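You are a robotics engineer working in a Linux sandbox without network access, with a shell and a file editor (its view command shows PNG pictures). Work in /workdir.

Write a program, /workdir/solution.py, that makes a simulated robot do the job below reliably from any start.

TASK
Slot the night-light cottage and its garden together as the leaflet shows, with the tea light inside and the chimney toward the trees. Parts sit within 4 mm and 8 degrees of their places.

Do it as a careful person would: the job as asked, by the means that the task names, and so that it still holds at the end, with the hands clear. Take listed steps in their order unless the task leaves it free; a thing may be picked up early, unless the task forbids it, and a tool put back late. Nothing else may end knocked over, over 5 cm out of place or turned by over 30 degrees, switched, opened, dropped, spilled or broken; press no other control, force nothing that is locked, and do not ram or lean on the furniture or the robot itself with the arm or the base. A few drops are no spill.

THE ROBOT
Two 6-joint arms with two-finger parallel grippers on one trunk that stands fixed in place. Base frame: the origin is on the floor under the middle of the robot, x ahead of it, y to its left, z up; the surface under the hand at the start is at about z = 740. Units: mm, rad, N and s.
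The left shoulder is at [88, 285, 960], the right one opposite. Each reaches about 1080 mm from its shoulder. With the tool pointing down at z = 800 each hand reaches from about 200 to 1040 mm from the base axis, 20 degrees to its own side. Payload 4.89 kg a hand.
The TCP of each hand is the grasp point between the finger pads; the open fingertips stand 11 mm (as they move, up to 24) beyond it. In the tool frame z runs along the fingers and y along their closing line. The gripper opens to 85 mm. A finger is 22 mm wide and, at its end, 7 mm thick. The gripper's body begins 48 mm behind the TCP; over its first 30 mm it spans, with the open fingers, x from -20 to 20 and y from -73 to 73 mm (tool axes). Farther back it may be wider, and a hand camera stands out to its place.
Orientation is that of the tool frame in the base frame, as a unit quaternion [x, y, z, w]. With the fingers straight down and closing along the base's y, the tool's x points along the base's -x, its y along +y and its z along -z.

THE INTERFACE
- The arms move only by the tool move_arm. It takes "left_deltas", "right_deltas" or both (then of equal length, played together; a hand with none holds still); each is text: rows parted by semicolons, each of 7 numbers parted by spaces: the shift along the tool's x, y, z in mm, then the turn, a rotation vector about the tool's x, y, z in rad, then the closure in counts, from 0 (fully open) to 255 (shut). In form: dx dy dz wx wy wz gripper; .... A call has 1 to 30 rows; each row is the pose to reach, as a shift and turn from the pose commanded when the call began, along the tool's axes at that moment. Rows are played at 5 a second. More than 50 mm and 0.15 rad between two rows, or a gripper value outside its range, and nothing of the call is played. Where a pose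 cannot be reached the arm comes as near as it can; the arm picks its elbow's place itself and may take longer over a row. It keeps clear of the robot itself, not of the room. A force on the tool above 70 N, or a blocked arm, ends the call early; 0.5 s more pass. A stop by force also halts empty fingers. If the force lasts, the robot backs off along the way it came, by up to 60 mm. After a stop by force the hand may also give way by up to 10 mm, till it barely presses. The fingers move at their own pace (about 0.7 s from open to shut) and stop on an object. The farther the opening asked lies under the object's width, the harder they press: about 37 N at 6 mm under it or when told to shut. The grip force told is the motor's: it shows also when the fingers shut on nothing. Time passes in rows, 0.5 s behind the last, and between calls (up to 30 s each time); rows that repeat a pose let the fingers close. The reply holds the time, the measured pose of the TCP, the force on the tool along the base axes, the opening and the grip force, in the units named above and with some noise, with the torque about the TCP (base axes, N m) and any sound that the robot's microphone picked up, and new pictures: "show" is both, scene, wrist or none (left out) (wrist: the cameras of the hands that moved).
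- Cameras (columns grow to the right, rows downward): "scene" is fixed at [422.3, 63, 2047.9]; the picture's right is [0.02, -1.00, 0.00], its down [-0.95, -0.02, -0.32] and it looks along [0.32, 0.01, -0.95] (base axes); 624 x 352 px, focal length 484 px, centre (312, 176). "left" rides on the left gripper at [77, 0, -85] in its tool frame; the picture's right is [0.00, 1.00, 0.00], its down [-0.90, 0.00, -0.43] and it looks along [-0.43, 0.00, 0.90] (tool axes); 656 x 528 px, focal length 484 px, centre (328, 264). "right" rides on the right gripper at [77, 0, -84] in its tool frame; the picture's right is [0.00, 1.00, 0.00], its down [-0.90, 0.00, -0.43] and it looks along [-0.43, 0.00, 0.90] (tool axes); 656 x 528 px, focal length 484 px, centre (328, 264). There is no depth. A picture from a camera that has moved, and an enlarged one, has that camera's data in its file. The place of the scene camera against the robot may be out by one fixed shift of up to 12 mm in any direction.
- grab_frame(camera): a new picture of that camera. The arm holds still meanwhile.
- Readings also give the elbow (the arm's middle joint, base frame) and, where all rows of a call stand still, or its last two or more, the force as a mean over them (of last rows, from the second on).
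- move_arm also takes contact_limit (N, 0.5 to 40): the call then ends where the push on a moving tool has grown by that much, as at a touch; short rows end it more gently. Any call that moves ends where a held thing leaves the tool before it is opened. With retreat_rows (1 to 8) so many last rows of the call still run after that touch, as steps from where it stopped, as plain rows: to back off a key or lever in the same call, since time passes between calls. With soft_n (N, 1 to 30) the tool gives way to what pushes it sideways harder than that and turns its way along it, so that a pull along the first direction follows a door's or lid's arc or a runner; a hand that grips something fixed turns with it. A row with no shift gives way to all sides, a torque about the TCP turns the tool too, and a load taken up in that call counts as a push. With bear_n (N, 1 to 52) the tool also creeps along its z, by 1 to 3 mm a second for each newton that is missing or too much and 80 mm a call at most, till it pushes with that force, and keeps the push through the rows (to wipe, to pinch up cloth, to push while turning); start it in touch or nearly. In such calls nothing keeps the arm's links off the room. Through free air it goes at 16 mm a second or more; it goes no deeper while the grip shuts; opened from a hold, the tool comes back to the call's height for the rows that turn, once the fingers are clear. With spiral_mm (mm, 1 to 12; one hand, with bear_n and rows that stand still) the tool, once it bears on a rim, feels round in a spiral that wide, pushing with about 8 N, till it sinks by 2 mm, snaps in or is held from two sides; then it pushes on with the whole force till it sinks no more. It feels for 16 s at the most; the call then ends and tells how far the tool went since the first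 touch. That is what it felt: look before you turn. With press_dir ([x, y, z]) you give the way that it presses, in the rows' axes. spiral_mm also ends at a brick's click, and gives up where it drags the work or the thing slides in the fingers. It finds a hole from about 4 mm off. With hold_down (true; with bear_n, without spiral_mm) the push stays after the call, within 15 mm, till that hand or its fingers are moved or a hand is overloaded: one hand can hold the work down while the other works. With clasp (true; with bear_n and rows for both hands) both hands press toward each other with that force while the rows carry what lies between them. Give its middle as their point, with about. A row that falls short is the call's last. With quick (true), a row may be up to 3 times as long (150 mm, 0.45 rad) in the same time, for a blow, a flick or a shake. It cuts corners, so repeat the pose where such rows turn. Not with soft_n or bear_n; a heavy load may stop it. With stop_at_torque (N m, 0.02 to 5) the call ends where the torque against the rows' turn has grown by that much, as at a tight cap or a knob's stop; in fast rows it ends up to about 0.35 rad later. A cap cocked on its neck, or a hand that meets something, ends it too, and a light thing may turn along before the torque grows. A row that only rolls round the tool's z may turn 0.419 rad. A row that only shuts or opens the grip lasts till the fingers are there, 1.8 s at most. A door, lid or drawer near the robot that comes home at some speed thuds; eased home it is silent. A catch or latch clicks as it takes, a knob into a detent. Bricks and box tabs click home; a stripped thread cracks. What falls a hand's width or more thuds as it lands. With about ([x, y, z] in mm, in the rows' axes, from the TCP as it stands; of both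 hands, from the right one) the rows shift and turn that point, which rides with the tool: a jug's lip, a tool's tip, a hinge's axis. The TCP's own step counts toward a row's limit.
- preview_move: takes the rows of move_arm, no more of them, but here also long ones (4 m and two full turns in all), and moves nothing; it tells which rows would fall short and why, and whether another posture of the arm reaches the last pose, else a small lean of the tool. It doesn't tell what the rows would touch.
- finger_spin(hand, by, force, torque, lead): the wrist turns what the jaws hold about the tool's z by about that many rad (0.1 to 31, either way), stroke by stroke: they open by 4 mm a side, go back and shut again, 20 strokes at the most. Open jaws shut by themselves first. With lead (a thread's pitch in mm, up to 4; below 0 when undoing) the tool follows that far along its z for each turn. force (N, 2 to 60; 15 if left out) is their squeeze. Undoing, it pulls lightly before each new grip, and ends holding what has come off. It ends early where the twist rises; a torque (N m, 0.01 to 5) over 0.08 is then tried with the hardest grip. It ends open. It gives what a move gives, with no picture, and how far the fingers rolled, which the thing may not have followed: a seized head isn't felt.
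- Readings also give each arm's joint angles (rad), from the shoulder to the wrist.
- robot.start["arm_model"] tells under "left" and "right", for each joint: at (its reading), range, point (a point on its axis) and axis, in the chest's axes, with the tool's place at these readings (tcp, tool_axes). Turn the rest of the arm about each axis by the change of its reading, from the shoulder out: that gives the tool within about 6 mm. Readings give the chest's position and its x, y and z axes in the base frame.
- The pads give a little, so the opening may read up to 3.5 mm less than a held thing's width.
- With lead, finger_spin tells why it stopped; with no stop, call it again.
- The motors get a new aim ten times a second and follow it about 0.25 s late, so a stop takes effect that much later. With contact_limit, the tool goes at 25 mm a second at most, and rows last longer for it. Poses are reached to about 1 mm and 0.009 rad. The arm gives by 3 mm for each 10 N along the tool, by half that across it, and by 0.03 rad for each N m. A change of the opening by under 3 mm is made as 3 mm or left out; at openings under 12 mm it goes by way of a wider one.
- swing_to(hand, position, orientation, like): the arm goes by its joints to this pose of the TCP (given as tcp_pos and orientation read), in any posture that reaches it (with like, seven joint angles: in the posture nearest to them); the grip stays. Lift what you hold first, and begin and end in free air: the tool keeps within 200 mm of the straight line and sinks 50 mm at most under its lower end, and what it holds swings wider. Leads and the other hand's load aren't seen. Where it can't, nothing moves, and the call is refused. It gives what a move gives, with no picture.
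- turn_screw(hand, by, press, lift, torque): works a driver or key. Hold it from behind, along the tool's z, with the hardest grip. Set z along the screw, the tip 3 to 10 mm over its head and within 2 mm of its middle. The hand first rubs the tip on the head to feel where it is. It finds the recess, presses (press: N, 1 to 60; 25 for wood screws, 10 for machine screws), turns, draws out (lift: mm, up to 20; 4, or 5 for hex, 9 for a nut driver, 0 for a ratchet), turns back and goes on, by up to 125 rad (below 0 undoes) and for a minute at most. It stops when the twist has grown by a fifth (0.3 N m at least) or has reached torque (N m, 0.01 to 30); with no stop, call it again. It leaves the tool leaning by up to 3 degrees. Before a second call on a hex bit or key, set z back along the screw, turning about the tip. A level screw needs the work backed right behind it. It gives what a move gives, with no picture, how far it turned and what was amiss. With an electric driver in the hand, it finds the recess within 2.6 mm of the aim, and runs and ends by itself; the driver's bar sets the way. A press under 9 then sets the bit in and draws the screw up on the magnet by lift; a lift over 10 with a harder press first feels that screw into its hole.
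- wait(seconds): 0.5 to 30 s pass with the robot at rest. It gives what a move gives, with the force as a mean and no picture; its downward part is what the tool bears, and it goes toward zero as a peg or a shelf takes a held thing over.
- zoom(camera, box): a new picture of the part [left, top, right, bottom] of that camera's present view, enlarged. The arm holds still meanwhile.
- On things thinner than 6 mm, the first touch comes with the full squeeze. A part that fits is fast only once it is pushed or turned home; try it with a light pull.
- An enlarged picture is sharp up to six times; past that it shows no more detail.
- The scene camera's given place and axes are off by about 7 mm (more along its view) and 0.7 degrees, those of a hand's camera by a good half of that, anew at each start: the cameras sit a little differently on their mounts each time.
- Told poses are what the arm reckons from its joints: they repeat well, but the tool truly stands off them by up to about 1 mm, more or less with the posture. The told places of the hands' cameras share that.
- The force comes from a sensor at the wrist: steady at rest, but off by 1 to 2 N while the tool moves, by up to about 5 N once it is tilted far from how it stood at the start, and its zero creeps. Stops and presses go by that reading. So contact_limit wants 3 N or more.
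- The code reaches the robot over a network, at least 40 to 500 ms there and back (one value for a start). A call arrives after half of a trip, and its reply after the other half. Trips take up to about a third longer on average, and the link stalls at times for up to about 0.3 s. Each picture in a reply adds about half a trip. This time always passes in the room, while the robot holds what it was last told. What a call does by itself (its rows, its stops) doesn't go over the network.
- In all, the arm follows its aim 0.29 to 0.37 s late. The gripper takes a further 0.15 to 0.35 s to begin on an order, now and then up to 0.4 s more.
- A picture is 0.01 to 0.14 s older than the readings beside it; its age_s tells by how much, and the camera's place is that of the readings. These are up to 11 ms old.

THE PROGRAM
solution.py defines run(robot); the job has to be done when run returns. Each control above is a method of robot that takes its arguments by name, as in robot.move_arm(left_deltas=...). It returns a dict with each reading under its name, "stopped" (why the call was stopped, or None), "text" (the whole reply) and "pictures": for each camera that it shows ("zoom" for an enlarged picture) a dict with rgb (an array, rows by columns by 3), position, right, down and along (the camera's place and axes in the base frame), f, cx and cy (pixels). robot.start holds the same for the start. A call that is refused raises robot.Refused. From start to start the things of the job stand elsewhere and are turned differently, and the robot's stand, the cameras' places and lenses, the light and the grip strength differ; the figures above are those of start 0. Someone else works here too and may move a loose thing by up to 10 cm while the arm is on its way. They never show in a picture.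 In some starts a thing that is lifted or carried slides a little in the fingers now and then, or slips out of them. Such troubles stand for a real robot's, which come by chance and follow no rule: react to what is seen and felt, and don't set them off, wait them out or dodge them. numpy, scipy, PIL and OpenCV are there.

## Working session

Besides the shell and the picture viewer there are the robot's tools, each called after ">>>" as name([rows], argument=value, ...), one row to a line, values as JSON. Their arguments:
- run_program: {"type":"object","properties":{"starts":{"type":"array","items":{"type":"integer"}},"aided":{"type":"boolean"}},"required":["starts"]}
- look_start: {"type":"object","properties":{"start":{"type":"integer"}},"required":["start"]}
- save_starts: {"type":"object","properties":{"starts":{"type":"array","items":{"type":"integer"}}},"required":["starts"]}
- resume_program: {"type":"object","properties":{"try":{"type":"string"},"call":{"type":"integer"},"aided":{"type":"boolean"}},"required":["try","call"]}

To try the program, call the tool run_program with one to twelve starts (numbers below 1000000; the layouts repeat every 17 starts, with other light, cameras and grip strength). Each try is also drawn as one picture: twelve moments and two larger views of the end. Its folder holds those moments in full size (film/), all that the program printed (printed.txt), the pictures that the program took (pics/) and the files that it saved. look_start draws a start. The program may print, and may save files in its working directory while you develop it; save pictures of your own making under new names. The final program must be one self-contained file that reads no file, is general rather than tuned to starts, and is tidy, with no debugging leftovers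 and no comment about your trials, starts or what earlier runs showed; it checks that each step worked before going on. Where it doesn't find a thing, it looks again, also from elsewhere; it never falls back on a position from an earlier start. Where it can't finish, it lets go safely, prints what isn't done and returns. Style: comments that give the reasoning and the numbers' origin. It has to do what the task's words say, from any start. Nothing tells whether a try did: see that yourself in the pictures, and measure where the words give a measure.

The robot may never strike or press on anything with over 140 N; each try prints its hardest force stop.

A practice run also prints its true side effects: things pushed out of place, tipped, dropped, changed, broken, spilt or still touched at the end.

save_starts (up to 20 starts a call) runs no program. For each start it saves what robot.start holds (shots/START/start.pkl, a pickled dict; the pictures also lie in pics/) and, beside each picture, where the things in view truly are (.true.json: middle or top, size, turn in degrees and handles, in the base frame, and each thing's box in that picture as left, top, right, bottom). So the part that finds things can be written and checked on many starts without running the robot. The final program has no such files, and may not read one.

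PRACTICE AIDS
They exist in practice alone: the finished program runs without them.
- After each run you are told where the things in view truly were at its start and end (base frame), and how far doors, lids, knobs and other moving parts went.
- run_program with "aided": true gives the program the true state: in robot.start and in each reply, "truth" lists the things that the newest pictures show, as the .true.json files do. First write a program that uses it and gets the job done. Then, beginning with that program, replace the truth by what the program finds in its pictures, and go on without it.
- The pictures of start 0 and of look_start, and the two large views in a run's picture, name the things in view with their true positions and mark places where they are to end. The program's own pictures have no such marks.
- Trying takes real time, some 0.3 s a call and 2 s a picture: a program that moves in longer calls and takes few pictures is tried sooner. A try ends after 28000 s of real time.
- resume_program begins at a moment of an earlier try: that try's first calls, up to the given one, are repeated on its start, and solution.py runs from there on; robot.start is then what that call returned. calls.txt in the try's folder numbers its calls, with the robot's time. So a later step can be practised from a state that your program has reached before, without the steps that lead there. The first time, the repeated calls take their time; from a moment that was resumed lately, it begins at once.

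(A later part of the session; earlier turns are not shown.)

View /workdir/dev/a.png

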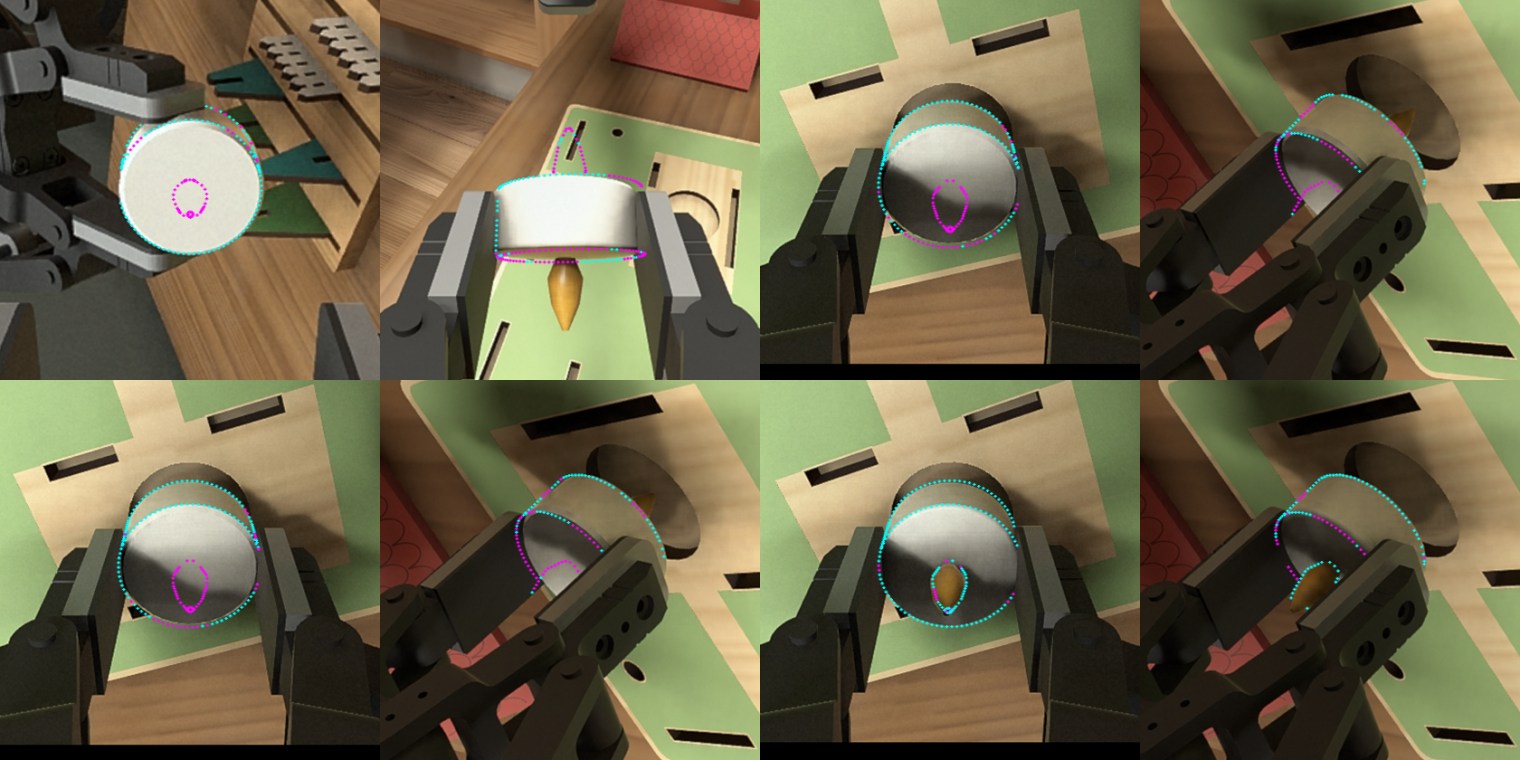

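```bash
cd /workdir/dev && cat src/e_scene.py src/d_search.py
```

```text
# ---------------------------------------------------------------- what is where

SURE = 0.55          # the pictures bear out 0.7 to 0.95 of a thing's edges where it is, and under 0.4 elsewhere


def pooled(scores):
    """One share and one length for several things."""
    total = sum(length for _, length in scores)
    return sum(share * length for share, length in scores) / max(total, 1), total


class Scene:
    """The things on the table, as the pictures last showed them."""

    def __init__(self):
        self.things = []
        # Large things come first: once known, they no longer mislead the search for the small ones.
        for kind in ('base', 'leaflet', 'wall rack', 'tree rack', 'roof', 'tray', 'tea light', 'toadstool', 'toadstool', 'chimney'):
            lead = Thing(kind, np.eye(4), state='lost')
            self.things += [lead] + [Thing(plate_kind, shift(x, y, RACK_FLOOR), state='slotted', on=lead)
                                     for plate_kind, x, y in RACKS.get(kind, ())]
        self.base, self.leaflet = self.things[:2]

    def group(self, thing):
        """A thing and what is slotted in it."""
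        return [thing] + [other for other in self.things if other.on is thing and other.state == 'slotted']

    def known(self, *without):
        lost = [member for thing in self.things if thing.state == 'lost' for member in self.group(thing)]
        return [thing for thing in self.things if thing not in lost and thing not in without]

    def clouds(self, *without):
        return [thing.cloud for thing in self.known(*without)]

    def poses(self):
        return {thing: thing.T for thing in self.things}

    def restore(self, poses, things=None):
        for thing in things or self.things:
            thing.T = poses[thing]

    def put(self, thing, T):
        change = T @ inv(thing.T)
        for member in self.group(thing):
            member.T = change @ member.T

    def freedom(self, thing):
        """How a thing may stand off its reckoned pose."""
        if thing.state == 'resting':
            return sliding(self.group(thing), 8, 0 if thing.kind in ROUND and abs(thing.T[2, 2]) > 0.9 else 10)
        if thing.state == 'slotted':     # a plate can lean in its slot, and slide along a rack's
            return Freedom([(thing, thing.T)], (5, 0.5, 0.5), (3, 1, 1)) if thing.on.kind in RACKS else floating(thing, 1.5, 3)
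        return floating(thing, 6, 15)

    def confirm(self, thing, views):
        """Refines the pose of a thing and of the board that it is slotted in; False if the views don't show it there."""
        leads = [thing.on, thing] if thing.state == 'slotted' else [thing]
        before, targets = self.poses(), self.group(leads[0])
        scores = dict(zip(targets, fit(views, self.known(), targets, [self.freedom(lead) for lead in leads], (5, 2.5, 1.2, 0.8))))
        share, length = pooled([scores[member] for member in self.group(thing)])
        if share < SURE or length < 20:
            self.restore(before)
        return share >= SURE and length >= 20

    def sunk(self, thing, T, depth=2.2):
        """Whether a thing at T would be sunk in the table or in another thing."""
        cloud = apply(T, thing.shape.cloud)
        return cloud[:, 2].min() < TABLE - depth or any(
            other.shape.swallows(apply(inv(other.T), cloud), depth) for other in self.known(thing, self.leaflet)
            if norm(other.middle - cloud[0]) < other.shape.radius + 2 * thing.shape.radius)

    def can_lean(self, thing):
        """Whether something holds the thing up so, without its being sunk in anything."""
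        return not self.sunk(thing, thing.T) and cKDTree(thing.cloud).query(np.vstack(self.clouds(thing) + [Z]))[0].min() < 6

    def laid_flat(self, thing, T):
        """The pose T tipped on to the nearest side that it can lie on, on what is under it; and the angle of that tip."""
        shape = thing.shape
        downs = shape.rests[0][shape.rests[1] > 0] @ T[:3, :3].T
        down, middle = downs[downs[:, 2].argmin()], apply(T, shape.middle)
        flat = pose(middle) @ turn(unit(np.cross(down, -Z)), angle(down, -Z)) @ pose(-middle) @ T
        floor = TABLE if thing.kind in FIXTURES else ground(middle[None], self.known(thing))[0]
        return moved(flat, Z * (floor - apply(flat, shape.corners)[:, 2].min())), angle(down, -Z)

    def attempt(self, thing, T, state, views):
        """Fits a thing from a guessed pose. Returns its merit (edge borne out less edge missed), share, pose and state."""
        self.put(thing, T)
        thing.state, group = state, self.group(thing)
        showing = [view for view in views if view.inside(view.project(thing.middle)[0], -thing.shape.radius / 2)]
        showing = sorted(showing, key=lambda view: view.project(thing.middle)[1] / view.f)[:4]
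        reaches = (25, 12, 6, 3, 1.5) if thing.kind == 'leaflet' else (6, 3, 1.5, 1)
        share, length = pooled(fit(showing, self.known(), group, [self.freedom(thing)], reaches))
        if length < 2 * thing.shape.radius or state == 'leaning' and not self.can_lean(thing):
            share = 0
        # A pose that is free to tilt can always fit a little better, so it has to win clearly.
        return (2 * share - 1) * length * (0.85 if state == 'leaning' else 1), share, thing.T, state

    def lookalikes(self, thing, T):
        """The poses that are easily taken for T: turned round or over, and those laid flat that nearly lie so."""
        kind, shape = thing.kind, thing.shape
        bulk = pose(shape.middle * (1, 1, 0) + Z * {'tea light': 8.3, 'toadstool': 25}.get(kind, shape.middle[2]))
        turns = [turn(Z, a) for a in range(0, 360, 90 if kind == 'chimney' else 180 if kind in ('base', 'roof', 'tray') else 360)]
        turns += [] if kind in FIXTURES + ('roof',) else [turn(X, 180) @ same for same in turns]
        if kind == 'toadstool':          # its cap is nearly a ball, so the stalk may point anywhere
            turns += [turn(Z, 137.5 * k) @ turn(X, np.degrees(np.arccos(1 - (k + 0.5) / 30))) for k in range(60)]
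        for guess in [T @ bulk @ same @ inv(bulk) for same in turns]:
            if kind not in FIXTURES and not self.sunk(thing, guess, 6):
                yield guess, 'leaning'
            flat, tip = self.laid_flat(thing, guess)
            if tip < 15 and gap(flat, guess)[0] < 25:
                yield flat, 'resting'

    def homes(self, thing):
        """The empty slots and places that a part may have dropped straight into."""
        homes = [rack.T @ shift(x, y, RACK_FLOOR) for rack in self.known() for kind, x, y in RACKS.get(rack.kind, ()) if kind == thing.kind]
        homes += [self.base.T @ place.T for place in leaflet_steps() if place.kind == thing.kind]
        twins = [other.T for other in self.known(thing) if other.kind == thing.kind]
        return [T for T in homes if all(gap(T, twin)[0] > 15 for twin in twins)]

    def find(self, thing, views, near=None, radius=0):
        """Looks for a thing anywhere in the views, or near a point. If it isn't there, nothing changes."""
        before, state, group = self.poses(), thing.state, self.group(thing)
        search = Search(views, self.known(*group), group, near, radius)
        guesses = [(T, 'leaning' if way == 'leaning' else 'resting')
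                   for way in (['upright'] if thing.kind in FIXTURES else ['upright', 'lying', 'leaning']) for T in search.best(way)]
        guesses.append((thing.T, 'resting' if thing.kind in FIXTURES or state == 'resting' else 'leaning'))
        guesses += [(T, 'leaning') for T in self.homes(thing)]
        best = max((self.attempt(thing, *guess, views) for guess in guesses), key=lambda result: result[0])
        if best[1] > 0.4:
            best = max([best] + [self.attempt(thing, *guess, views) for guess in self.lookalikes(thing, best[2])],
                       key=lambda result: result[0])
        if best[1] < SURE:
            self.restore(before)
            thing.state = state
            return False
        self.put(thing, best[2])
        under = [board for board in self.known(thing) if thing.kind not in FIXTURES and ground(thing.middle[None], [board])[0] > TABLE]
        thing.state, thing.on = best[3], (under + [None])[0]
        return True

    def refresh(self, views):
        """Checks all that the views show and follows what has been moved. Returns what has gone from sight."""
        leads = [thing for thing in self.known(self.leaflet) if thing.state in ('resting', 'leaning')]
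        before, targets = self.poses(), [member for lead in leads for member in self.group(lead)]
        scores = dict(zip(targets, fit(views, self.known(), targets, [self.freedom(lead) for lead in leads], (5, 2.5, 1.2))))
        strays = []
        for lead in leads:
            share, length = pooled([scores[member] for member in self.group(lead)])
            # A glimpse from afar is no better than what is known, unless it shows a real change.
            if share < SURE or length < 3 * lead.shape.radius or gap(before[lead], lead.T)[0] < 2:
                self.restore(before, self.group(lead))
            if share < 0.4 and length > 3 * lead.shape.radius:
                strays.append((lead, share))
        return [lead for lead, share in strays if not self.find(lead, views, lead.middle, 130 + lead.shape.radius) and share < 0.25]


# ---------------------------------------------------------------- finding things

# The material by which each thing is first spotted.
MARKS = {'base': 'lawn', 'leaflet': 'paper', 'wall rack': 'pink', 'tree rack': 'green', 'tray': 'rack', 'roof': 'tile',
         'tea light': 'wax', 'chimney': 'stone', 'toadstool': 'cap', 'door wall': 'cream', 'window wall': 'cream',
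         'gable': 'pink', 'fence': 'picket', 'teal stem': 'teal', 'teal crown': 'teal', 'green stem': 'green',
         'green crown': 'green'}
BOARDS = ('base', 'wall rack', 'tree rack', 'tray')      # flat things that others may stand on
FIXTURES = BOARDS + ('leaflet',)                         # these are only ever found upright on the table


def ground(points, things):
    """The height of the table, or of a board on it, under each point."""
    heights = np.full(len(points), TABLE)
    for board in things:
        if board.kind in BOARDS:
            local = apply(inv(board.T), points)[:, :2]
            heights[np.all(np.abs(local) < board.shape.high[:2], axis=1)] = TABLE + board.shape.high[2]
            heights[(norm(local - COTTAGE, axis=1) < RECESS_RADIUS) & (board.kind == 'base')] -= RECESS_DEPTH
    return heights


def within_arms(points):
    """Whether points lie where the job can be: ahead of the robot, and not far beyond the arms' reach."""
    return (points[..., 0] > 500) & (points[..., 0] < 1250) & (np.abs(points[..., 1]) < 650)


class Search:
    """Looks for a thing, with those that ride on it, by the colours that the known things leave unexplained."""

    def __init__(self, views, known, group, near=None, radius=0):
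        self.views, self.known, self.kind, self.shape = views, known, group[0].kind, group[0].shape
        self.mark, self.rng = MATERIAL[MARKS[self.kind]], np.random.default_rng(len(views) + len(known))
        skins = []
        for thing in group[1:] if self.kind in RACKS and group[1:] else group:      # a rack's wood is too like the table
            T, (points, faces) = pose(-self.shape.middle) @ inv(group[0].T) @ thing.T, thing.shape.skin
            shape, normals = thing.shape, thing.shape.normals[faces] @ T[:3, :3].T
            # A bare face under its paint is not seen; of the base, only the paint and the rim count.
            shown = shape.painted[faces] | (normals[:, 2] < 0.9) | (thing.kind != 'base')
            shown &= (normals[:, 2] > -0.9) | (thing.kind not in FIXTURES)
            skins.append(np.c_[apply(T, points), normals, shape.materials[faces]][shown & (shape.materials[faces] != MATERIAL['other'])])
        self.skin = self.rng.permutation(np.vstack(skins)).astype(np.float32)
        self.hull = self.shape.corners[ConvexHull(self.shape.corners).vertices] - self.shape.middle
        self.maps = [self.unexplained(view) for view in views]
        self.spots = self.marked(near, radius)

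    def unexplained(self, view):
        """For every other pixel: its tone, how ill the known things explain it, whether it can tell, and their depth."""
        drawing, tones = Drawing(view, self.known), view.tones(view.logs[::2, ::2])
        code = drawing.code[::2, ::2]
        blind = np.isin(drawing.materials, [MATERIAL[name] for name in ('other', 'pad', 'paper')])[code]
        blind = cv2.dilate(blind.astype(np.uint8), np.ones((5, 5), np.uint8)) > 0
        # The least misfit round about, so that a known thing's blurred rim leaves no trace.
        wrong = cv2.erode(misfit(tones, drawing.tones[code]), np.ones((2, 2), np.uint8))
        return np.dstack([tones, wrong, ~blind, 1 / np.maximum(drawing.nearness[::2, ::2], 1e-4)]).astype(np.float32)

    def gains(self, places, turns, count):
        """For each pose, how much better the pictures are explained with the thing in it: in all, and per area seen."""
        skin, turns = self.skin[:count], np.swapaxes(turns, 1, 2).astype(np.float32)
        points, normals = skin[:, :3] @ turns + places[:, None].astype(np.float32), skin[:, 3:6] @ turns
        wanted, gain, area = tone_of(skin[:, 6].astype(int), normals[..., 2]), 0, 1e-6
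        for view, chart in zip(self.views, self.maps):
            eye = view.T.astype(np.float32)
            rays = points - eye[:3, 3]
            local = rays @ eye[:3, :3]
            depths = np.maximum(local[..., 2], 1)
            pixels = (local[..., :2] / depths[..., None] * view.f + view.centre).astype(np.float32)
            facing = -np.einsum('ijk,ijk->ij', normals, rays) / depths
            i, j = np.nonzero((facing > 0) & view.inside(pixels, 1))
            there = chart[(pixels[i, j, 1] / 2).astype(int), (pixels[i, j, 0] / 2).astype(int)]
            weights = facing[i, j] * (400 / np.maximum(depths[i, j], 100)) ** 2 * there[:, 4] * (depths[i, j] < there[:, 5] + 3)
            gain = gain + np.bincount(i, weights * (there[:, 3] - misfit(there[:, :3], wanted[i, j])), len(places))
            area = area + np.bincount(i, weights, len(places))
        return gain / len(skin), gain / area

    def marked(self, near, radius):
        """The rays (origin, direction, weight) of the pixels that look more like the mark than like anything known."""
        spots = []
        for view, chart in zip(self.views, self.maps):
            best = np.min([misfit(chart[..., :3], tone_of(self.mark, np.array(facing))) for facing in (0, 1)], axis=0)
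            gain = cv2.blur((chart[..., 3] - best) * chart[..., 4], (3, 3))
            if self.kind not in FIXTURES:
                # A patch far larger than the thing (gloss, shadow, the wall) is no sign of it.
                width = int(2 * self.shape.radius * view.f / (view.T[2, 3] - TABLE)) + 3
                crowd = cv2.blur(np.maximum(gain, 0), (width, width))
                chart[..., 3] -= crowd
                gain -= crowd
            rows, columns = np.nonzero(gain > 0.12)
            pixels = np.c_[columns, rows] * 2.0 + 0.5
            landing = view.on_level(pixels, TABLE + 20)
            possible = within_arms(landing) & (near is None or norm(landing - near, axis=1) < radius)
            spots.append(np.c_[np.tile(view.T[:3, 3], (len(rows), 1)), view.ray(pixels), gain[rows, columns] ** 4][possible])
        return np.vstack(spots)

    def guesses(self, way, count):
        """Poses that put some point of the thing's mark on a pixel of that colour."""
        rng, spots = self.rng, self.spots
        spots = spots[rng.choice(len(spots), count, p=spots[:, 6] / spots[:, 6].sum())]
        rests, chances = self.shape.rests
        down = {'upright': np.tile(-Z, (count, 1)), 'lying': rests[rng.choice(len(rests), count, p=chances)],
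                'leaning': unit(rng.normal(size=(count, 3)))}[way]
        side = unit(np.cross(down, rng.normal(size=(count, 3))))
        turns = np.stack([side, np.cross(side, down), -down], axis=1)
        marks = self.skin[self.skin[:, 6] == self.mark, :3]
        offsets = np.einsum('nij,nj->ni', turns, marks[rng.integers(len(marks), size=count)])
        lift = (way == 'leaning') * rng.exponential(15, count) - (turns[:, 2] @ self.hull.T).min(1)
        heights = np.full(count, TABLE)
        for _ in range(2):
            reach = (heights + lift + offsets[:, 2] - spots[:, 2]) / np.minimum(spots[:, 5], -0.05)
            places = spots[:, :3] + spots[:, 3:6] * reach[:, None] - offsets
            heights = heights if self.kind in FIXTURES else ground(places, self.known)
        return places, turns

    def best(self, way):
        """The likeliest poses of the thing 'upright', 'lying' or 'leaning': many guesses, the best of them bred a few times."""
        if not len(self.spots):
            return []
        (places, turns), size, leaning = self.guesses(way, 1200), self.shape.radius, way == 'leaning'
        for spread, keep, count in ((1, 24, 60), (0.6, 16, 80), (0.4, 12, 120), (0.25, 8, 160), (0.15, 6, 200), (0, 3, 300)):
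            gains, kept = self.gains(places, turns, int(count * np.clip(size / 70, 1, 4)))[0], []
            for i in np.argsort(-gains)[:300]:
                apart = norm(places[kept] - places[i], axis=1) > 0.3 * size
                if len(kept) < keep and np.all(apart | (np.sum(turns[kept] * turns[i], axis=(1, 2)) < 2.75)):
                    kept.append(i)
            if not spread:
                return [pose(places[i], turns[i]) @ pose(-self.shape.middle) for i in kept if gains[i] > 0.6 * gains.max() > 0]
            family = np.repeat(kept, 400 // keep)
            noise = self.rng.normal(size=(2, len(family), 3)) * spread * self.rng.random((len(family), 1))
            noise[:, ::400 // keep] = 0
            places = places[family] + noise[0] * 0.35 * size
            turns = Rotation.from_rotvec(noise[1] * (leaning, leaning, 1) * 0.45).as_matrix() @ turns[family]
            lowest = (TABLE if self.kind in FIXTURES else ground(places, self.known)) - (turns[:, 2] @ self.hull.T).min(1)
            places[:, 2] = np.maximum(places[:, 2], lowest - BASE_TOP) if leaning else lowest
```

```bash
cd /workdir/dev && cat src/c_vision.py; grep -n -i "tea light\|flame" src/*.py | cut -c1-220
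```

```text
# ---------------------------------------------------------------- pictures

TO_TONE = np.array([[1 / 3, 1, 0], [1 / 3, -1, -1], [1 / 3, 0, 1]], np.float32)
TONE_TABLE = np.array(list(TONES.values()), np.float32)


def tone_of(materials, facing):
    """The tone to expect on faces whose normals rise by 'facing'; the light comes from above."""
    upright, level = TONE_TABLE[materials, 0], TONE_TABLE[materials, 1]
    return upright + (level - upright) * np.clip(facing, 0, 1).astype(np.float32)[..., None]


def misfit(tones, wanted):
    """How ill tones match, from 0 to 1. Shadow darkens and gloss pales, so those two count for less."""
    bright, red, blue = np.moveaxis(tones - wanted, -1, 0)
    vivid = np.hypot(wanted[..., 1], wanted[..., 2]) + 1e-3
    grain = 0.025 + 0.04 * np.maximum(4.3 - tones[..., 0], 0)
    pale = (red * wanted[..., 1] + blue * wanted[..., 2]) / vivid / (grain + 0.1 * vivid)
    hue = (red * wanted[..., 2] - blue * wanted[..., 1]) / vivid / (grain + 0.03 * vivid)
    square = np.maximum(bright * 5, bright * -2.5) ** 2 + pale ** 2 + hue ** 2
    return square / (square + 9)


class View:
    """One picture with its camera. 'fix' corrects the camera's told pose, which may still be 'slack' mm off."""

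    def __init__(self, picture, fix=np.eye(4), cast=np.zeros(3), slack=0.0):
        axes = np.c_[picture['right'], picture['down'], picture['along']]
        self.told = pose(picture['position'], Rotation.from_matrix(axes).as_matrix())
        self.T = self.told @ fix
        self.f, self.centre = picture['f'], np.array([picture['cx'], picture['cy']])
        self.rgb, self.cast, self.slack = np.asarray(picture['rgb']), cast, slack
        self.hands = []                  # the grippers as they stood, for they hide things

    @property
    def size(self):
        return np.array(self.rgb.shape[1::-1])

    def project(self, points):
        """Pixel places (0 at the picture's rim) and depths."""
        p = (np.asarray(points) - self.T[:3, 3]) @ self.T[:3, :3]
        return p[..., :2] / np.maximum(p[..., 2:], 1) * self.f + self.centre, p[..., 2]

    def ray(self, pixel):
        d = (np.asarray(pixel, float) - self.centre) / self.f
        return unit(np.concatenate([d, np.ones_like(d[..., :1])], -1) @ self.T[:3, :3].T)

    def on_level(self, pixel, z):
        d = self.ray(pixel)
        return self.T[:3, 3] + d * (z - self.T[2, 3]) / np.minimum(d[..., 2:], -0.05)

    def inside(self, pixels, rim=0):
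        return np.all((pixels > rim) & (pixels < self.size - rim), axis=-1)

    def logs(self):
        """Logarithms of the colours, in which shade is a mere offset; 10 counts keep grain in the dark down."""
        return np.log(cv2.GaussianBlur(self.rgb.astype(np.float32), (0, 0), 0.8) + 10)

    def tones(self, logs):
        return logs @ TO_TONE - self.cast.astype(np.float32)


def sample(image, pixels):
    """The image's values at pixel places of shape (n, m, 2)."""
    return cv2.remap(image, (pixels - 0.5).astype(np.float32), None, cv2.INTER_LINEAR, borderMode=cv2.BORDER_REPLICATE)


def clip_near(loop):
    """The part of a loop (camera frame) that lies in front of the camera."""
    kept = []
    for a, b in zip(loop, np.roll(loop, -1, 0)):
        if a[2] >= 5:
            kept.append(a)
        if (a[2] >= 5) != (b[2] >= 5):
            kept.append(a + (b - a) * (5 - a[2]) / (b[2] - a[2]))
    return np.array(kept).reshape(-1, 3)


class Drawing:
    """What a view should show: for each pixel the thing, its face, its material and 1 / depth."""

    def __init__(self, view, things):
        self.things = list(things) + view.hands
        width, height = view.size
        self.nearness = np.zeros((height, width), np.float32)
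        code = np.zeros((height, width), np.int32)
        owners, faces, materials, facing = [-1], [-1], [MATERIAL['table']], [1]
        xs, ys = [((np.arange(n) + 0.5 - c) / view.f).astype(np.float32) for n, c in zip(view.size, view.centre)]
        for number, thing in enumerate(self.things):
            shape, T = thing.shape, inv(view.T) @ thing.T
            corners, normals = apply(T, shape.corners), shape.normals @ T[:3, :3].T
            pixels = corners[:, :2] / np.maximum(corners[:, 2:], 5) * view.f + view.centre - 0.5
            cut = corners[:, 2].min() < 5
            if corners[:, 2].max() < 5 or not cut and (np.any(pixels.max(0) < 0) or np.any(pixels.min(0) > view.size)):
                continue
            fixed = np.round(np.clip(pixels, -2e4, 2e4) * 16).astype(np.int32)
            offsets = np.sum(normals * apply(T, shape.anchors), axis=1)
            for i in np.flatnonzero(offsets < -1e-3):
                loops = [fixed[a:b] for a, b in shape.spans[i]]
                if cut:
                    loops = [clip_near(corners[a:b]) for a, b in shape.spans[i]]
                    if len(loops[0]) < 3:
                        continue
                    loops = [np.clip(p[:, :2] / p[:, 2:] * view.f + view.centre - 0.5, -2e4, 2e4) for p in loops if len(p)]
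                    loops = [np.round(p * 16).astype(np.int32) for p in loops]
                x, y, w, h = cv2.boundingRect(loops[0])
                x0, y0 = max(x >> 4, 0), max(y >> 4, 0)
                x1, y1 = min((x + w >> 4) + 2, width), min((y + h >> 4) + 2, height)
                if x0 >= x1 or y0 >= y1:
                    continue
                mask = np.zeros((y1 - y0, x1 - x0), np.uint8)
                cv2.fillPoly(mask, [p - (x0 * 16, y0 * 16) for p in loops], 1, shift=4)
                a, b, c = (normals[i] / offsets[i]).astype(np.float32)
                near = a * xs[x0:x1] + (b * ys[y0:y1, None] + c)
                # Beyond its rim, the plane of a face seen edge-on would run far toward the camera.
                first, last = shape.spans[i][0]
                np.minimum(near, 1 / max(corners[first:last, 2].min(), 5), out=near)
                wins = (mask > 0) & (near > self.nearness[y0:y1, x0:x1])
                self.nearness[y0:y1, x0:x1][wins] = near[wins]
                code[y0:y1, x0:x1][wins] = len(owners)
                owners.append(number)
                faces.append(i)
                materials.append(shape.materials[i])
                facing.append(thing.T[2, :3] @ shape.normals[i])
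        self.code, self.owners, self.faces, self.materials = code, np.array(owners), np.array(faces), np.array(materials)
        self.tones = tone_of(self.materials, np.array(facing))

    def at(self, pixels):
        """Face codes and depths at pixel places."""
        x = np.clip(pixels[..., 0].astype(int), 0, self.code.shape[1] - 1)
        y = np.clip(pixels[..., 1].astype(int), 0, self.code.shape[0] - 1)
        return self.code[y, x], 1 / np.maximum(self.nearness[y, x], 1e-6)


class Outline:
    """The points of a thing's edges that a view should show, and where the picture has them."""
    SIDE = 4                             # pixels on each side of an edge whose colours are compared

    def __init__(self, view, drawing, thing):
        self.view, self.thing, shape = view, thing, thing.shape
        points, tangents, left, right, lengths = shape.edges
        eye = apply(inv(thing.T), view.T[:3, 3])
        front = np.sum(shape.normals * (eye - shape.anchors), axis=1) > 0
        smooth = np.sum(shape.normals[left] * shape.normals[right], axis=1) > np.cos(np.radians(50))
        smooth &= (shape.materials[left] == shape.materials[right]) & (left != right)
        keep = np.flatnonzero((front[left] | front[right]) & ~(smooth & front[left] & front[right]))
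        pixels, depths = view.project(apply(thing.T, points[keep]))
        step = view.project(apply(thing.T, points[keep] + 0.1 * tangents[keep]))[0] - pixels
        normals = unit(step[:, ::-1] * [-1, 1])
        codes, behind = drawing.at(pixels[:, None] + np.arange(-self.SIDE, self.SIDE + 1)[:, None] * normals[:, None])
        owners, faces = drawing.owners[codes], drawing.faces[codes]
        own = owners == drawing.things.index(thing)
        close = slice(self.SIDE - 2, self.SIDE + 3)
        adjoins = own & ((faces == left[keep, None]) | (faces == right[keep, None]))
        adjoins |= own & smooth[keep, None] & (np.abs(behind - depths[:, None]) < 6)
        hidden = (behind < depths[:, None] - 4) & ~own
        seen = (adjoins[:, close].any(1) & ~hidden[:, close].any(1) & (codes[:, self.SIDE - 2] != codes[:, self.SIDE + 2])
                & ~(drawing.materials[codes] == MATERIAL['other']).any(1) & view.inside(pixels, 4) & (depths > 20))
        self.points, self.normals, self.tones = points[keep][seen], normals[seen], drawing.tones[codes[seen]]
        self.pixels, self.scale = pixels[seen], view.f / depths[seen]
        # An edge seen end-on, or a short one, counts for less.
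        self.lengths = (lengths[keep] * norm(step, axis=1) * 10 * depths / view.f)[seen]

    def search(self, reach):
        """Finds each edge within 'reach' mm across itself: where the colour steps, between the expected colours."""
        if not len(self.points):
            self.found, self.quality = self.pixels, np.zeros(0)
            return self
        radius = np.clip(reach * self.scale, 2, 40)
        most, side = int(np.ceil(radius.max())) + 1, self.SIDE
        offsets = np.arange(-most - side, most + side + 1)
        line = self.pixels[:, None] + offsets[:, None] * self.normals[:, None]
        along = self.normals[:, None, ::-1] * [-1, 1]
        logs = sum(sample(self.view.logs, line + k * along) for k in (-1.2, 0, 1.2)) / 3
        # The place of an edge is taken in plain counts: logarithms would pull it toward the dark side.
        plain = np.exp(logs)
        slope = norm(plain[:, side + 1:1 - side] - plain[:, side - 1:-side - 1], axis=2)
        contrast = norm(logs[:, side + 2:2 - side] - logs[:, side - 2:-side - 2], axis=2)
        tones, shifts = self.view.tones(logs), np.arange(2 * most + 1)
        wrong = sum(misfit(tones[:, shifts + k], self.tones[:, k, None]) for k in side + np.array([-4, -2, 2, 4])) / 4
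        peak = np.zeros(slope.shape, bool)
        peak[:, 1:-1] = (slope[:, 1:-1] >= slope[:, :-2]) & (slope[:, 1:-1] > slope[:, 2:])
        away = np.abs(shifts - most) / radius[:, None]
        merit = np.where(peak & (away <= 1), np.minimum(contrast / 0.35, 1) - 1.5 * wrong - 0.25 * away ** 2, -9)
        best, rows = np.clip(merit.argmax(1), 1, 2 * most - 1), np.arange(len(logs))
        a, b, c = slope[rows, best - 1], slope[rows, best], slope[rows, best + 1]
        fine = np.clip((a - c) / np.minimum(2 * (a - 2 * b + c), -1e-6), -0.5, 0.5)
        self.found = self.pixels + (best - most + fine)[:, None] * self.normals
        self.quality = np.where(merit[rows, best] > -8, np.clip((contrast[rows, best] - 0.05) / 0.2, 0, 1)
                                * np.clip(1.9 - 2 * wrong[rows, best], 0.05, 1), 0)
        return self

    def errors(self):
        """How far each edge point is off (mm), its place, and the error's gradient by that place."""
        world = apply(self.thing.T, self.points)
        pixels, depths = self.view.project(world)
        slant = np.sum(self.normals * (pixels - self.view.centre), axis=1) / self.view.f
        gradient = np.c_[self.normals, -slant] @ self.view.T[:3, :3].T
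        return np.sum((pixels - self.found) * self.normals, axis=1) * depths / self.view.f, world, gradient

    def support(self):
        """The length of edge (mm) that the picture bears out, and the length that it should show."""
        near = np.abs(self.errors()[0]) < 0.5 + 1 / self.scale
        return np.array([np.sum(self.lengths * near * self.quality), np.sum(self.lengths)])


class Freedom:
    """A small unknown motion shared by some things or views, each with the frame that it is told in."""

    def __init__(self, members, mm, degrees):
        self.members = {id(body): (body, frame) for body, frame in members}
        self.spread = np.maximum(np.r_[np.ones(3) * mm, np.radians(np.ones(3) * degrees)], 1e-7)
        self.value = np.zeros(6)

    def move(self, xi):
        self.value += xi
        for key, (body, frame) in self.members.items():
            body.T = frame @ twist(xi) @ inv(frame) @ body.T
            self.members[key] = body, frame @ twist(xi)


def sliding(things, mm=10, degrees=10, rise=0.0):
    """The freedom of things that lie on a level surface and move as one."""
    return Freedom([(thing, pose(things[0].middle)) for thing in things], (mm, mm, rise), (0, 0, degrees))


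def floating(thing, mm=10, degrees=10):
    """The freedom of a thing that may lie any way; a round thing's spin can't be seen."""
    return Freedom([(thing, thing.T @ pose(thing.shape.middle))], mm, (degrees, degrees, degrees * (thing.kind not in ROUND)))


def fit(views, scene, targets, freedoms, reaches=(4, 2, 0.8)):
    """Moves the freedoms until the targets' edges lie on the pictures' edges.

    Returns for each target the share of its edges that the pictures bear out, and their length.
    """
    loose = [(view, view.T) for view in views if view.slack]
    freedoms = freedoms + [Freedom([(view, T)], view.slack, view.slack / 8) for view, T in loose]
    for reach in reaches:
        outlines = []
        for view in views:
            drawing = Drawing(view, scene)
            outlines += [Outline(view, drawing, thing).search(reach) for thing in targets if thing in drawing.things]
        for tolerance in reach * np.array([1, 0.6, 0.4, 0.3]) if freedoms else ():
            H = np.diag(np.concatenate([freedom.spread ** -2.0 for freedom in freedoms]))
            g = H @ np.concatenate([freedom.value for freedom in freedoms])
            for outline in outlines:
                errors, world, gradient = outline.errors()
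                J = np.zeros((len(errors), len(g)))
                for (k, freedom), (body, sign) in itertools.product(enumerate(freedoms), [(outline.thing, 1), (outline.view, -1)]):
                    if id(body) in freedom.members:
                        frame = freedom.members[id(body)][1]
                        J[:, 6 * k:6 * k + 3] += sign * gradient @ frame[:3, :3]
                        J[:, 6 * k + 3:6 * k + 6] += sign * np.cross(world - frame[:3, 3], gradient) @ frame[:3, :3]
                # Each 3 mm of edge is good to about half a pixel, and the shapes to 0.2 mm.
                noise = np.hypot(0.2, 0.5 / outline.scale)
                weights = outline.quality * outline.lengths / 3 / noise ** 2
                weights = weights / (1 + (errors / np.maximum(tolerance, noise)) ** 2) ** 2
                H += J.T @ (J * weights[:, None])
                g += J.T @ (errors * weights)
            for freedom, step in zip(freedoms, np.linalg.solve(H, -g).reshape(-1, 6)):
                freedom.move(step)
    sums = [sum((o.support() for o in outlines if o.thing is thing), np.zeros(2)) for thing in targets]
    for view, T in loose:
        view.T = T
    return [(good / max(total, 1e-6), total) for good, total in sums]
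src/b_shapes.py:16:    'wax': ((5.0, 0.05, -0.15), (5.5, 0.0, -0.04)), 'flame': ((4.95, 0.26, -0.72), (5.2, 0.2, -0.6)),
src/b_shapes.py:243:    return shape.lathe([(2.8, 16.6), (4.5, 22), (3, 29), (0.7, 34)], 'flame', 10).done()
src/b_shapes.py:285:    'leaflet': leaflet_shape(), 'tea light': light_shape(), 'roof': roof_shape(),
src/b_shapes.py:292:ROUND = ('tea light', 'toadstool')
src/d_search.py:7:         'tea light': 'wax', 'chimney': 'stone', 'toadstool': 'cap', 'door wall': 'cream', 'window wall': 'cream',
src/e_scene.py:20:        for kind in ('base', 'leaflet', 'wall rack', 'tree rack', 'roof', 'tray', 'tea light', 'toadstool', 'toadstool', 'chimney'):
src/e_scene.py:103:        bulk = pose(shape.middle * (1, 1, 0) + Z * {'tea light': 8.3, 'toadstool': 25}.get(kind, shape.middle[2]))
src/g_grips.py:28:    if kind == 'tea light':
src/g_grips.py:89:    light = Place('tea light', cottage @ shift(z=-RECESS_DEPTH), RECESS_DEPTH)
src/j_job.py:14:        return [need for need in place.needs if need in self.filled and need.kind != 'tea light']
```

```bash
cd /workdir/dev && sed -n 1,3p ../runs/022_start115/log.txt | cut -c1-700; ls ../runs/022_start115/pics | head -40 | tr '\n' ' '; echo; sed -n 1,48p ../runs/022_start115/calls.txt | cut -c1-110; sed -n '/def review/,/def /p;/def get_bearings/,/def hunt/p' src/h_mover.py; sed -n 236,245p src/b_shapes.py
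```

```text
  60 #27 cal left True 0.92/3742
  83 #34 cal right True 0.88/3807
  83 #34 bearings [array([ 2. ,  5.7, -1. ,  0.4,  0.2,  0.1]), array([-0.2, -0.6,  4.7,  0.2, -0.1,  0. ])] [('base', 'r', 760, 77), ('leafle', 'r', 1149, 131), ('wall r', 'r', 919, 315), ('tree r', 'r', 883, -184), ('roof', 'r', 724, 322), ('tray', 'r', 737, -188), ('tea li', 'r', 791, -105), ('toadst', 'r', 931, -16), ('toadst', 'r', 679, -312), ('chimne', 'r', 816, -292)]
000_left.json 000_left.png 000_right.json 000_right.png 000_scene.json 000_scene.png 002_left.json 002_left.png 006_left.json 006_left.png 009_left.json 009_left.png 011_left.json 011_left.png 014_left.json 014_left.png 018_right.json 018_right.png 020_right.json 020_right.png 023_right.json 023_right.png 025_right.json 025_right.png 029_left.json 029_left.png 032_left.json 032_left.png 035_left.json 035_left.png 040_right.json 040_right.png 042_right.json 042_right.png 045_right.json 045_right.png 048_zoom.json 048_zoom.png 052_zoom.json 052_zoom.png 
1 2.6 s move_arm
2 2.8 s grab_frame
3 6.3 s move_arm
4 8.9 s move_arm
5 9.0 s grab_frame
6 12.4 s move_arm
7 12.5 s grab_frame
8 15.9 s move_arm
9 16.0 s grab_frame
10 19.1 s move_arm
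11 19.2 s grab_frame
12 23.6 s move_arm
13 27.2 s move_arm
14 27.3 s grab_frame
15 30.6 s move_arm
16 30.7 s grab_frame
17 34.0 s move_arm
18 34.2 s grab_frame
19 37.2 s move_arm
20 37.4 s grab_frame
21 45.5 s move_arm
22 50.2 s move_arm
23 50.4 s grab_frame
24 54.6 s move_arm
25 54.7 s grab_frame
26 60.9 s move_arm
27 61.1 s grab_frame
28 67.8 s move_arm
29 73.1 s move_arm
30 73.3 s grab_frame
31 77.5 s move_arm
32 77.6 s grab_frame
33 83.8 s move_arm
34 84.0 s grab_frame
35 119.5 s move_arm
36 119.7 s zoom
37 126.8 s move_arm
38 128.2 s move_arm
39 128.3 s zoom
40 137.0 s move_arm
41 144.0 s move_arm
42 145.0 s move_arm
43 145.1 s grab_frame
44 146.7 s move_arm
45 149.1 s move_arm
46 151.3 s move_arm
47 152.9 s move_arm
48 158.1 s move_arm
    def get_bearings(self):
        """Calibrates both cameras and finds everything."""
        scene = self.scene
        self.find_bounds()
        for swing in (0, 25, -20, 0):
            views = self.survey(swing)
            if scene.find(scene.base, views):
                scene.find(scene.leaflet, views)
                if all(self.calibrate(hand, views) for hand in HANDS):
                    break
        else:
            raise Trouble('the base was not found')
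        self.slack = 0.7                 # the arms' own error
        missing = [thing for thing in scene.things[1:] if thing.state != 'slotted' and not scene.find(thing, views)]
        if missing:
            views = self.survey(25)
            for thing in missing:
                scene.find(thing, views)

    def hunt(self, thing):
    def review(self, thing):
        """Looks closely at a thing, and at what is round it, until its pose is sure. Returns the last views."""
        scene = self.scene
        for _ in range(4):
            board = thing.on if thing.state == 'slotted' else None
            if thing not in scene.known():
                self.hunt(board or thing)
            spot, loose = thing.middle, board is None and thing.kind not in FIXTURES
            views = self.look(thing.cloud, 1 + loose, thing.shape.radius + 70, [thing])
            gone = scene.refresh(views)
            if scene.find(thing, views, thing.middle, 60) if loose else scene.confirm(thing, views):
                for other in gone:
                    with contextlib.suppress(Trouble):
                        self.hunt(other)
                if norm(thing.middle - spot) < 25:
                    return views
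            else:
                (board if board and not scene.confirm(board, views) else thing).state = 'lost'
        raise Trouble('the %s could not be made out' % thing.kind)
    fork = mirrored([(2.8, 15), (2.8, 3.8), (7.5, 0), (10, 0), (10, 36)])
    shape = Shape().prism(fork, -9, 9, 'stone', 'stone', END_ON)
    return shape.lathe([(5, 36), (4.4, 42.5), (5.2, 44)], 'pot', 12).done()


def light_shape():
    shape = Shape().lathe([(18.4, 0), (19, 0.8), (18.9, 16.6)], 'wax', 28)
    return shape.lathe([(2.8, 16.6), (4.5, 22), (3, 29), (0.7, 34)], 'flame', 10).done()
```

```bash
cd /workdir && grep -h "take tea light" runs/02[12]*/log.txt runs/01[6-9]*/log.txt 2>/dev/null | cut -c1-110 | head -60
```

```text
 232 #63 take tea light resting [896.5  35.5 773. ] tilt 0 right cost 43 tool tilt 15 w 38
 170 #52 take tea light resting [743.9  72.8 773. ] tilt 0 left cost 6 tool tilt 0 w 38
 186 #53 take tea light resting [ 816.8 -312.7  757. ] tilt 0 right cost 7 tool tilt 0 w 38
 257 #72 take tea light resting [867.3 -81.1 773. ] tilt 0 right cost 43 tool tilt 14 w 38
 275 #71 take tea light resting [ 646.8 -331.5  757. ] tilt 0 right cost 45 tool tilt 15 w 38
 209 #70 take tea light resting [766.3  96.9 773. ] tilt 0 left cost 6 tool tilt 0 w 38
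 188 #58 take tea light resting [946.1   1.1 757. ] tilt 0 left cost 53 tool tilt 15 w 38
 169 #53 take tea light resting [846.  -66.5 773. ] tilt 0 right cost 8 tool tilt 0 w 38
 146 #41 take tea light resting [849.3 128.2 757. ] tilt 0 left cost 3 tool tilt 0 w 38
 238 #70 take tea light resting [766.9 370.6 757. ] tilt 0 left cost 6 tool tilt 0 w 38
 212 #69 take tea light leaning [624.1  78.2 762.5] tilt 32 left cost 22 tool tilt 32 w 38
 130 #41 take tea light resting [695.6 -64.9 757. ] tilt 0 right cost 0 tool tilt 0 w 38
 216 #70 take tea light resting [ 836.3 -399.2  757. ] tilt 0 right cost 11 tool tilt 0 w 38
 129 #39 take tea light resting [663.4 -16.6 773. ] tilt 0 right cost 6 tool tilt 0 w 38
 122 #38 take tea light resting [662.3 -16.1 773. ] tilt 0 right cost 6 tool tilt 0 w 38
 226 #71 take tea light resting [677.    5.7 773. ] tilt 0 left cost 6 tool tilt 0 w 38
 175 #52 take tea light resting [647.2 130.5 773. ] tilt 0 left cost 6 tool tilt 0 w 38
 128 #39 take tea light resting [ 792.1 -106.4  757. ] tilt 180 right cost 22 tool tilt 45 w 38
 312 #111 take tea light resting [782.3 122.8 768.8] tilt 90 right cost 13 tool tilt 6 w 38
 215 #55 take tea light resting [855.   52.6 767. ] tilt 0 left cost 12 tool tilt 0 w 38
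 296 #80 take tea light resting [652.9 136.2 757. ] tilt 0 left cost 6 tool tilt 0 w 38
 186 #53 take tea light leaning [ 670.8 -187.   761.7] tilt 26 right cost 19 tool tilt 26 w 38
 242 #69 take tea light resting [ 648.2 -330.9  757. ] tilt 0 right cost 10 tool tilt 0 w 38
 290 #82 take tea light resting [ 646.8 -333.6  757. ] tilt 0 right cost 48 tool tilt 15 w 38
 218 #68 take tea light resting [ 817.2 -313.3  757. ] tilt 0 right cost 7 tool tilt 0 w 38
 170 #51 take tea light resting [869.9 -82.4 773. ] tilt 0 right cost 43 tool tilt 15 w 38
 234 #70 take tea light resting [ 647.1 -330.7  757. ] tilt 0 right cost 45 tool tilt 15 w 38
 171 #49 take tea light resting [768.1  96.2 773. ] tilt 0 left cost 6 tool tilt 0 w 38
 170 #50 take tea light resting [846.6 -69.2 773. ] tilt 0 right cost 9 tool tilt 0 w 38
 140 #39 take tea light resting [849.4 126.5 757. ] tilt 0 left cost 4 tool tilt 0 w 38
 234 #69 take tea light resting [764.7 369.7 757. ] tilt 0 left cost 6 tool tilt 0 w 38
 179 #55 take tea light leaning [622.2  77.4 762.4] tilt 31 left cost 22 tool tilt 31 w 38
 130 #38 take tea light resting [696.2 -65.6 757. ] tilt 0 right cost 0 tool tilt 0 w 38
 220 #67 take tea light resting [ 715.9 -379.   757. ] tilt 0 right cost 11 tool tilt 0 w 38
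 302 #92 take tea light resting [ 777.8 -110.9  773. ] tilt 0 right cost 11 tool tilt 0 w 38
 116 #36 take tea light resting [662.1 -15.  773. ] tilt 0 right cost 6 tool tilt 0 w 38
 199 #51 take tea light resting [643.5 132.7 773. ] tilt 0 left cost 6 tool tilt 0 w 38
 203 #68 take tea light leaning [ 670.5 -188.3  762.7] tilt 26 right cost 19 tool tilt 26 w 38
 203 #69 take tea light resting [891.8  28.9 773. ] tilt 0 right cost 43 tool tilt 15 w 38
 207 #68 take tea light resting [744.   71.9 773. ] tilt 0 left cost 6 tool tilt 0 w 38
 216 #68 take tea light resting [ 648.1 -331.4  757. ] tilt 0 right cost 45 tool tilt 15 w 38
 655 #219 take tea light resting [833.2  37.6 774.8] tilt 90 left cost 55 tool tilt 60 w 38
 707 #236 take tea light resting [837.4  38.1 774.8] tilt 90 left cost 54 tool tilt 60 w 38
 765 #255 take tea light resting [647.6 286.7 762. ] tilt 0 left cost 6 tool tilt 0 w 38
 801 #269 take tea light resting [647.2 287.7 757. ] tilt 0 left cost 6 tool tilt 0 w 38
 146 #38 take tea light resting [946.5   1.6 757. ] tilt 0 left cost 52 tool tilt 15 w 38
 225 #59 take tea light resting [922.9  -2.3 757. ] tilt 0 left cost 43 tool tilt 14 w 38
 131 #37 take tea light leaning [621.8  79.1 762.4] tilt 32 left cost 22 tool tilt 32 w 38
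 205 #60 take tea light resting [708.3  22.5 773. ] tilt 0 left cost 6 tool tilt 0 w 38
 239 #73 take tea light resting [708.8  23.9 773. ] tilt 0 left cost 6 tool tilt 0 w 38
 279 #87 take tea light resting [708.6  23.7 773. ] tilt 0 left cost 6 tool tilt 0 w 38
 314 #100 take tea light resting [708.7  24.5 773. ] tilt 0 left cost 6 tool tilt 0 w 38
 352 #114 take tea light resting [708.1  22.2 773. ] tilt 0 left cost 6 tool tilt 0 w 38
 392 #128 take tea light resting [708.6  22.5 773. ] tilt 0 left cost 6 tool tilt 0 w 38
 429 #141 take tea light resting [708.5  22.3 773. ] tilt 0 left cost 6 tool tilt 0 w 38
 465 #155 take tea light resting [709.7  22.8 773. ] tilt 0 left cost 6 tool tilt 0 w 38
 506 #169 take tea light resting [708.9  22.3 773. ] tilt 0 left cost 6 tool tilt 0 w 38
 544 #183 take tea light resting [709.3  23.1 773. ] tilt 0 left cost 6 tool tilt 0 w 38
 582 #196 take tea light resting [709.4  24.1 773. ] tilt 0 left cost 6 tool tilt 0 w 38
 163 #56 take tea light resting [695.7 -65.4 757. ] tilt 0 right cost 1 tool tilt 0 w 38
```

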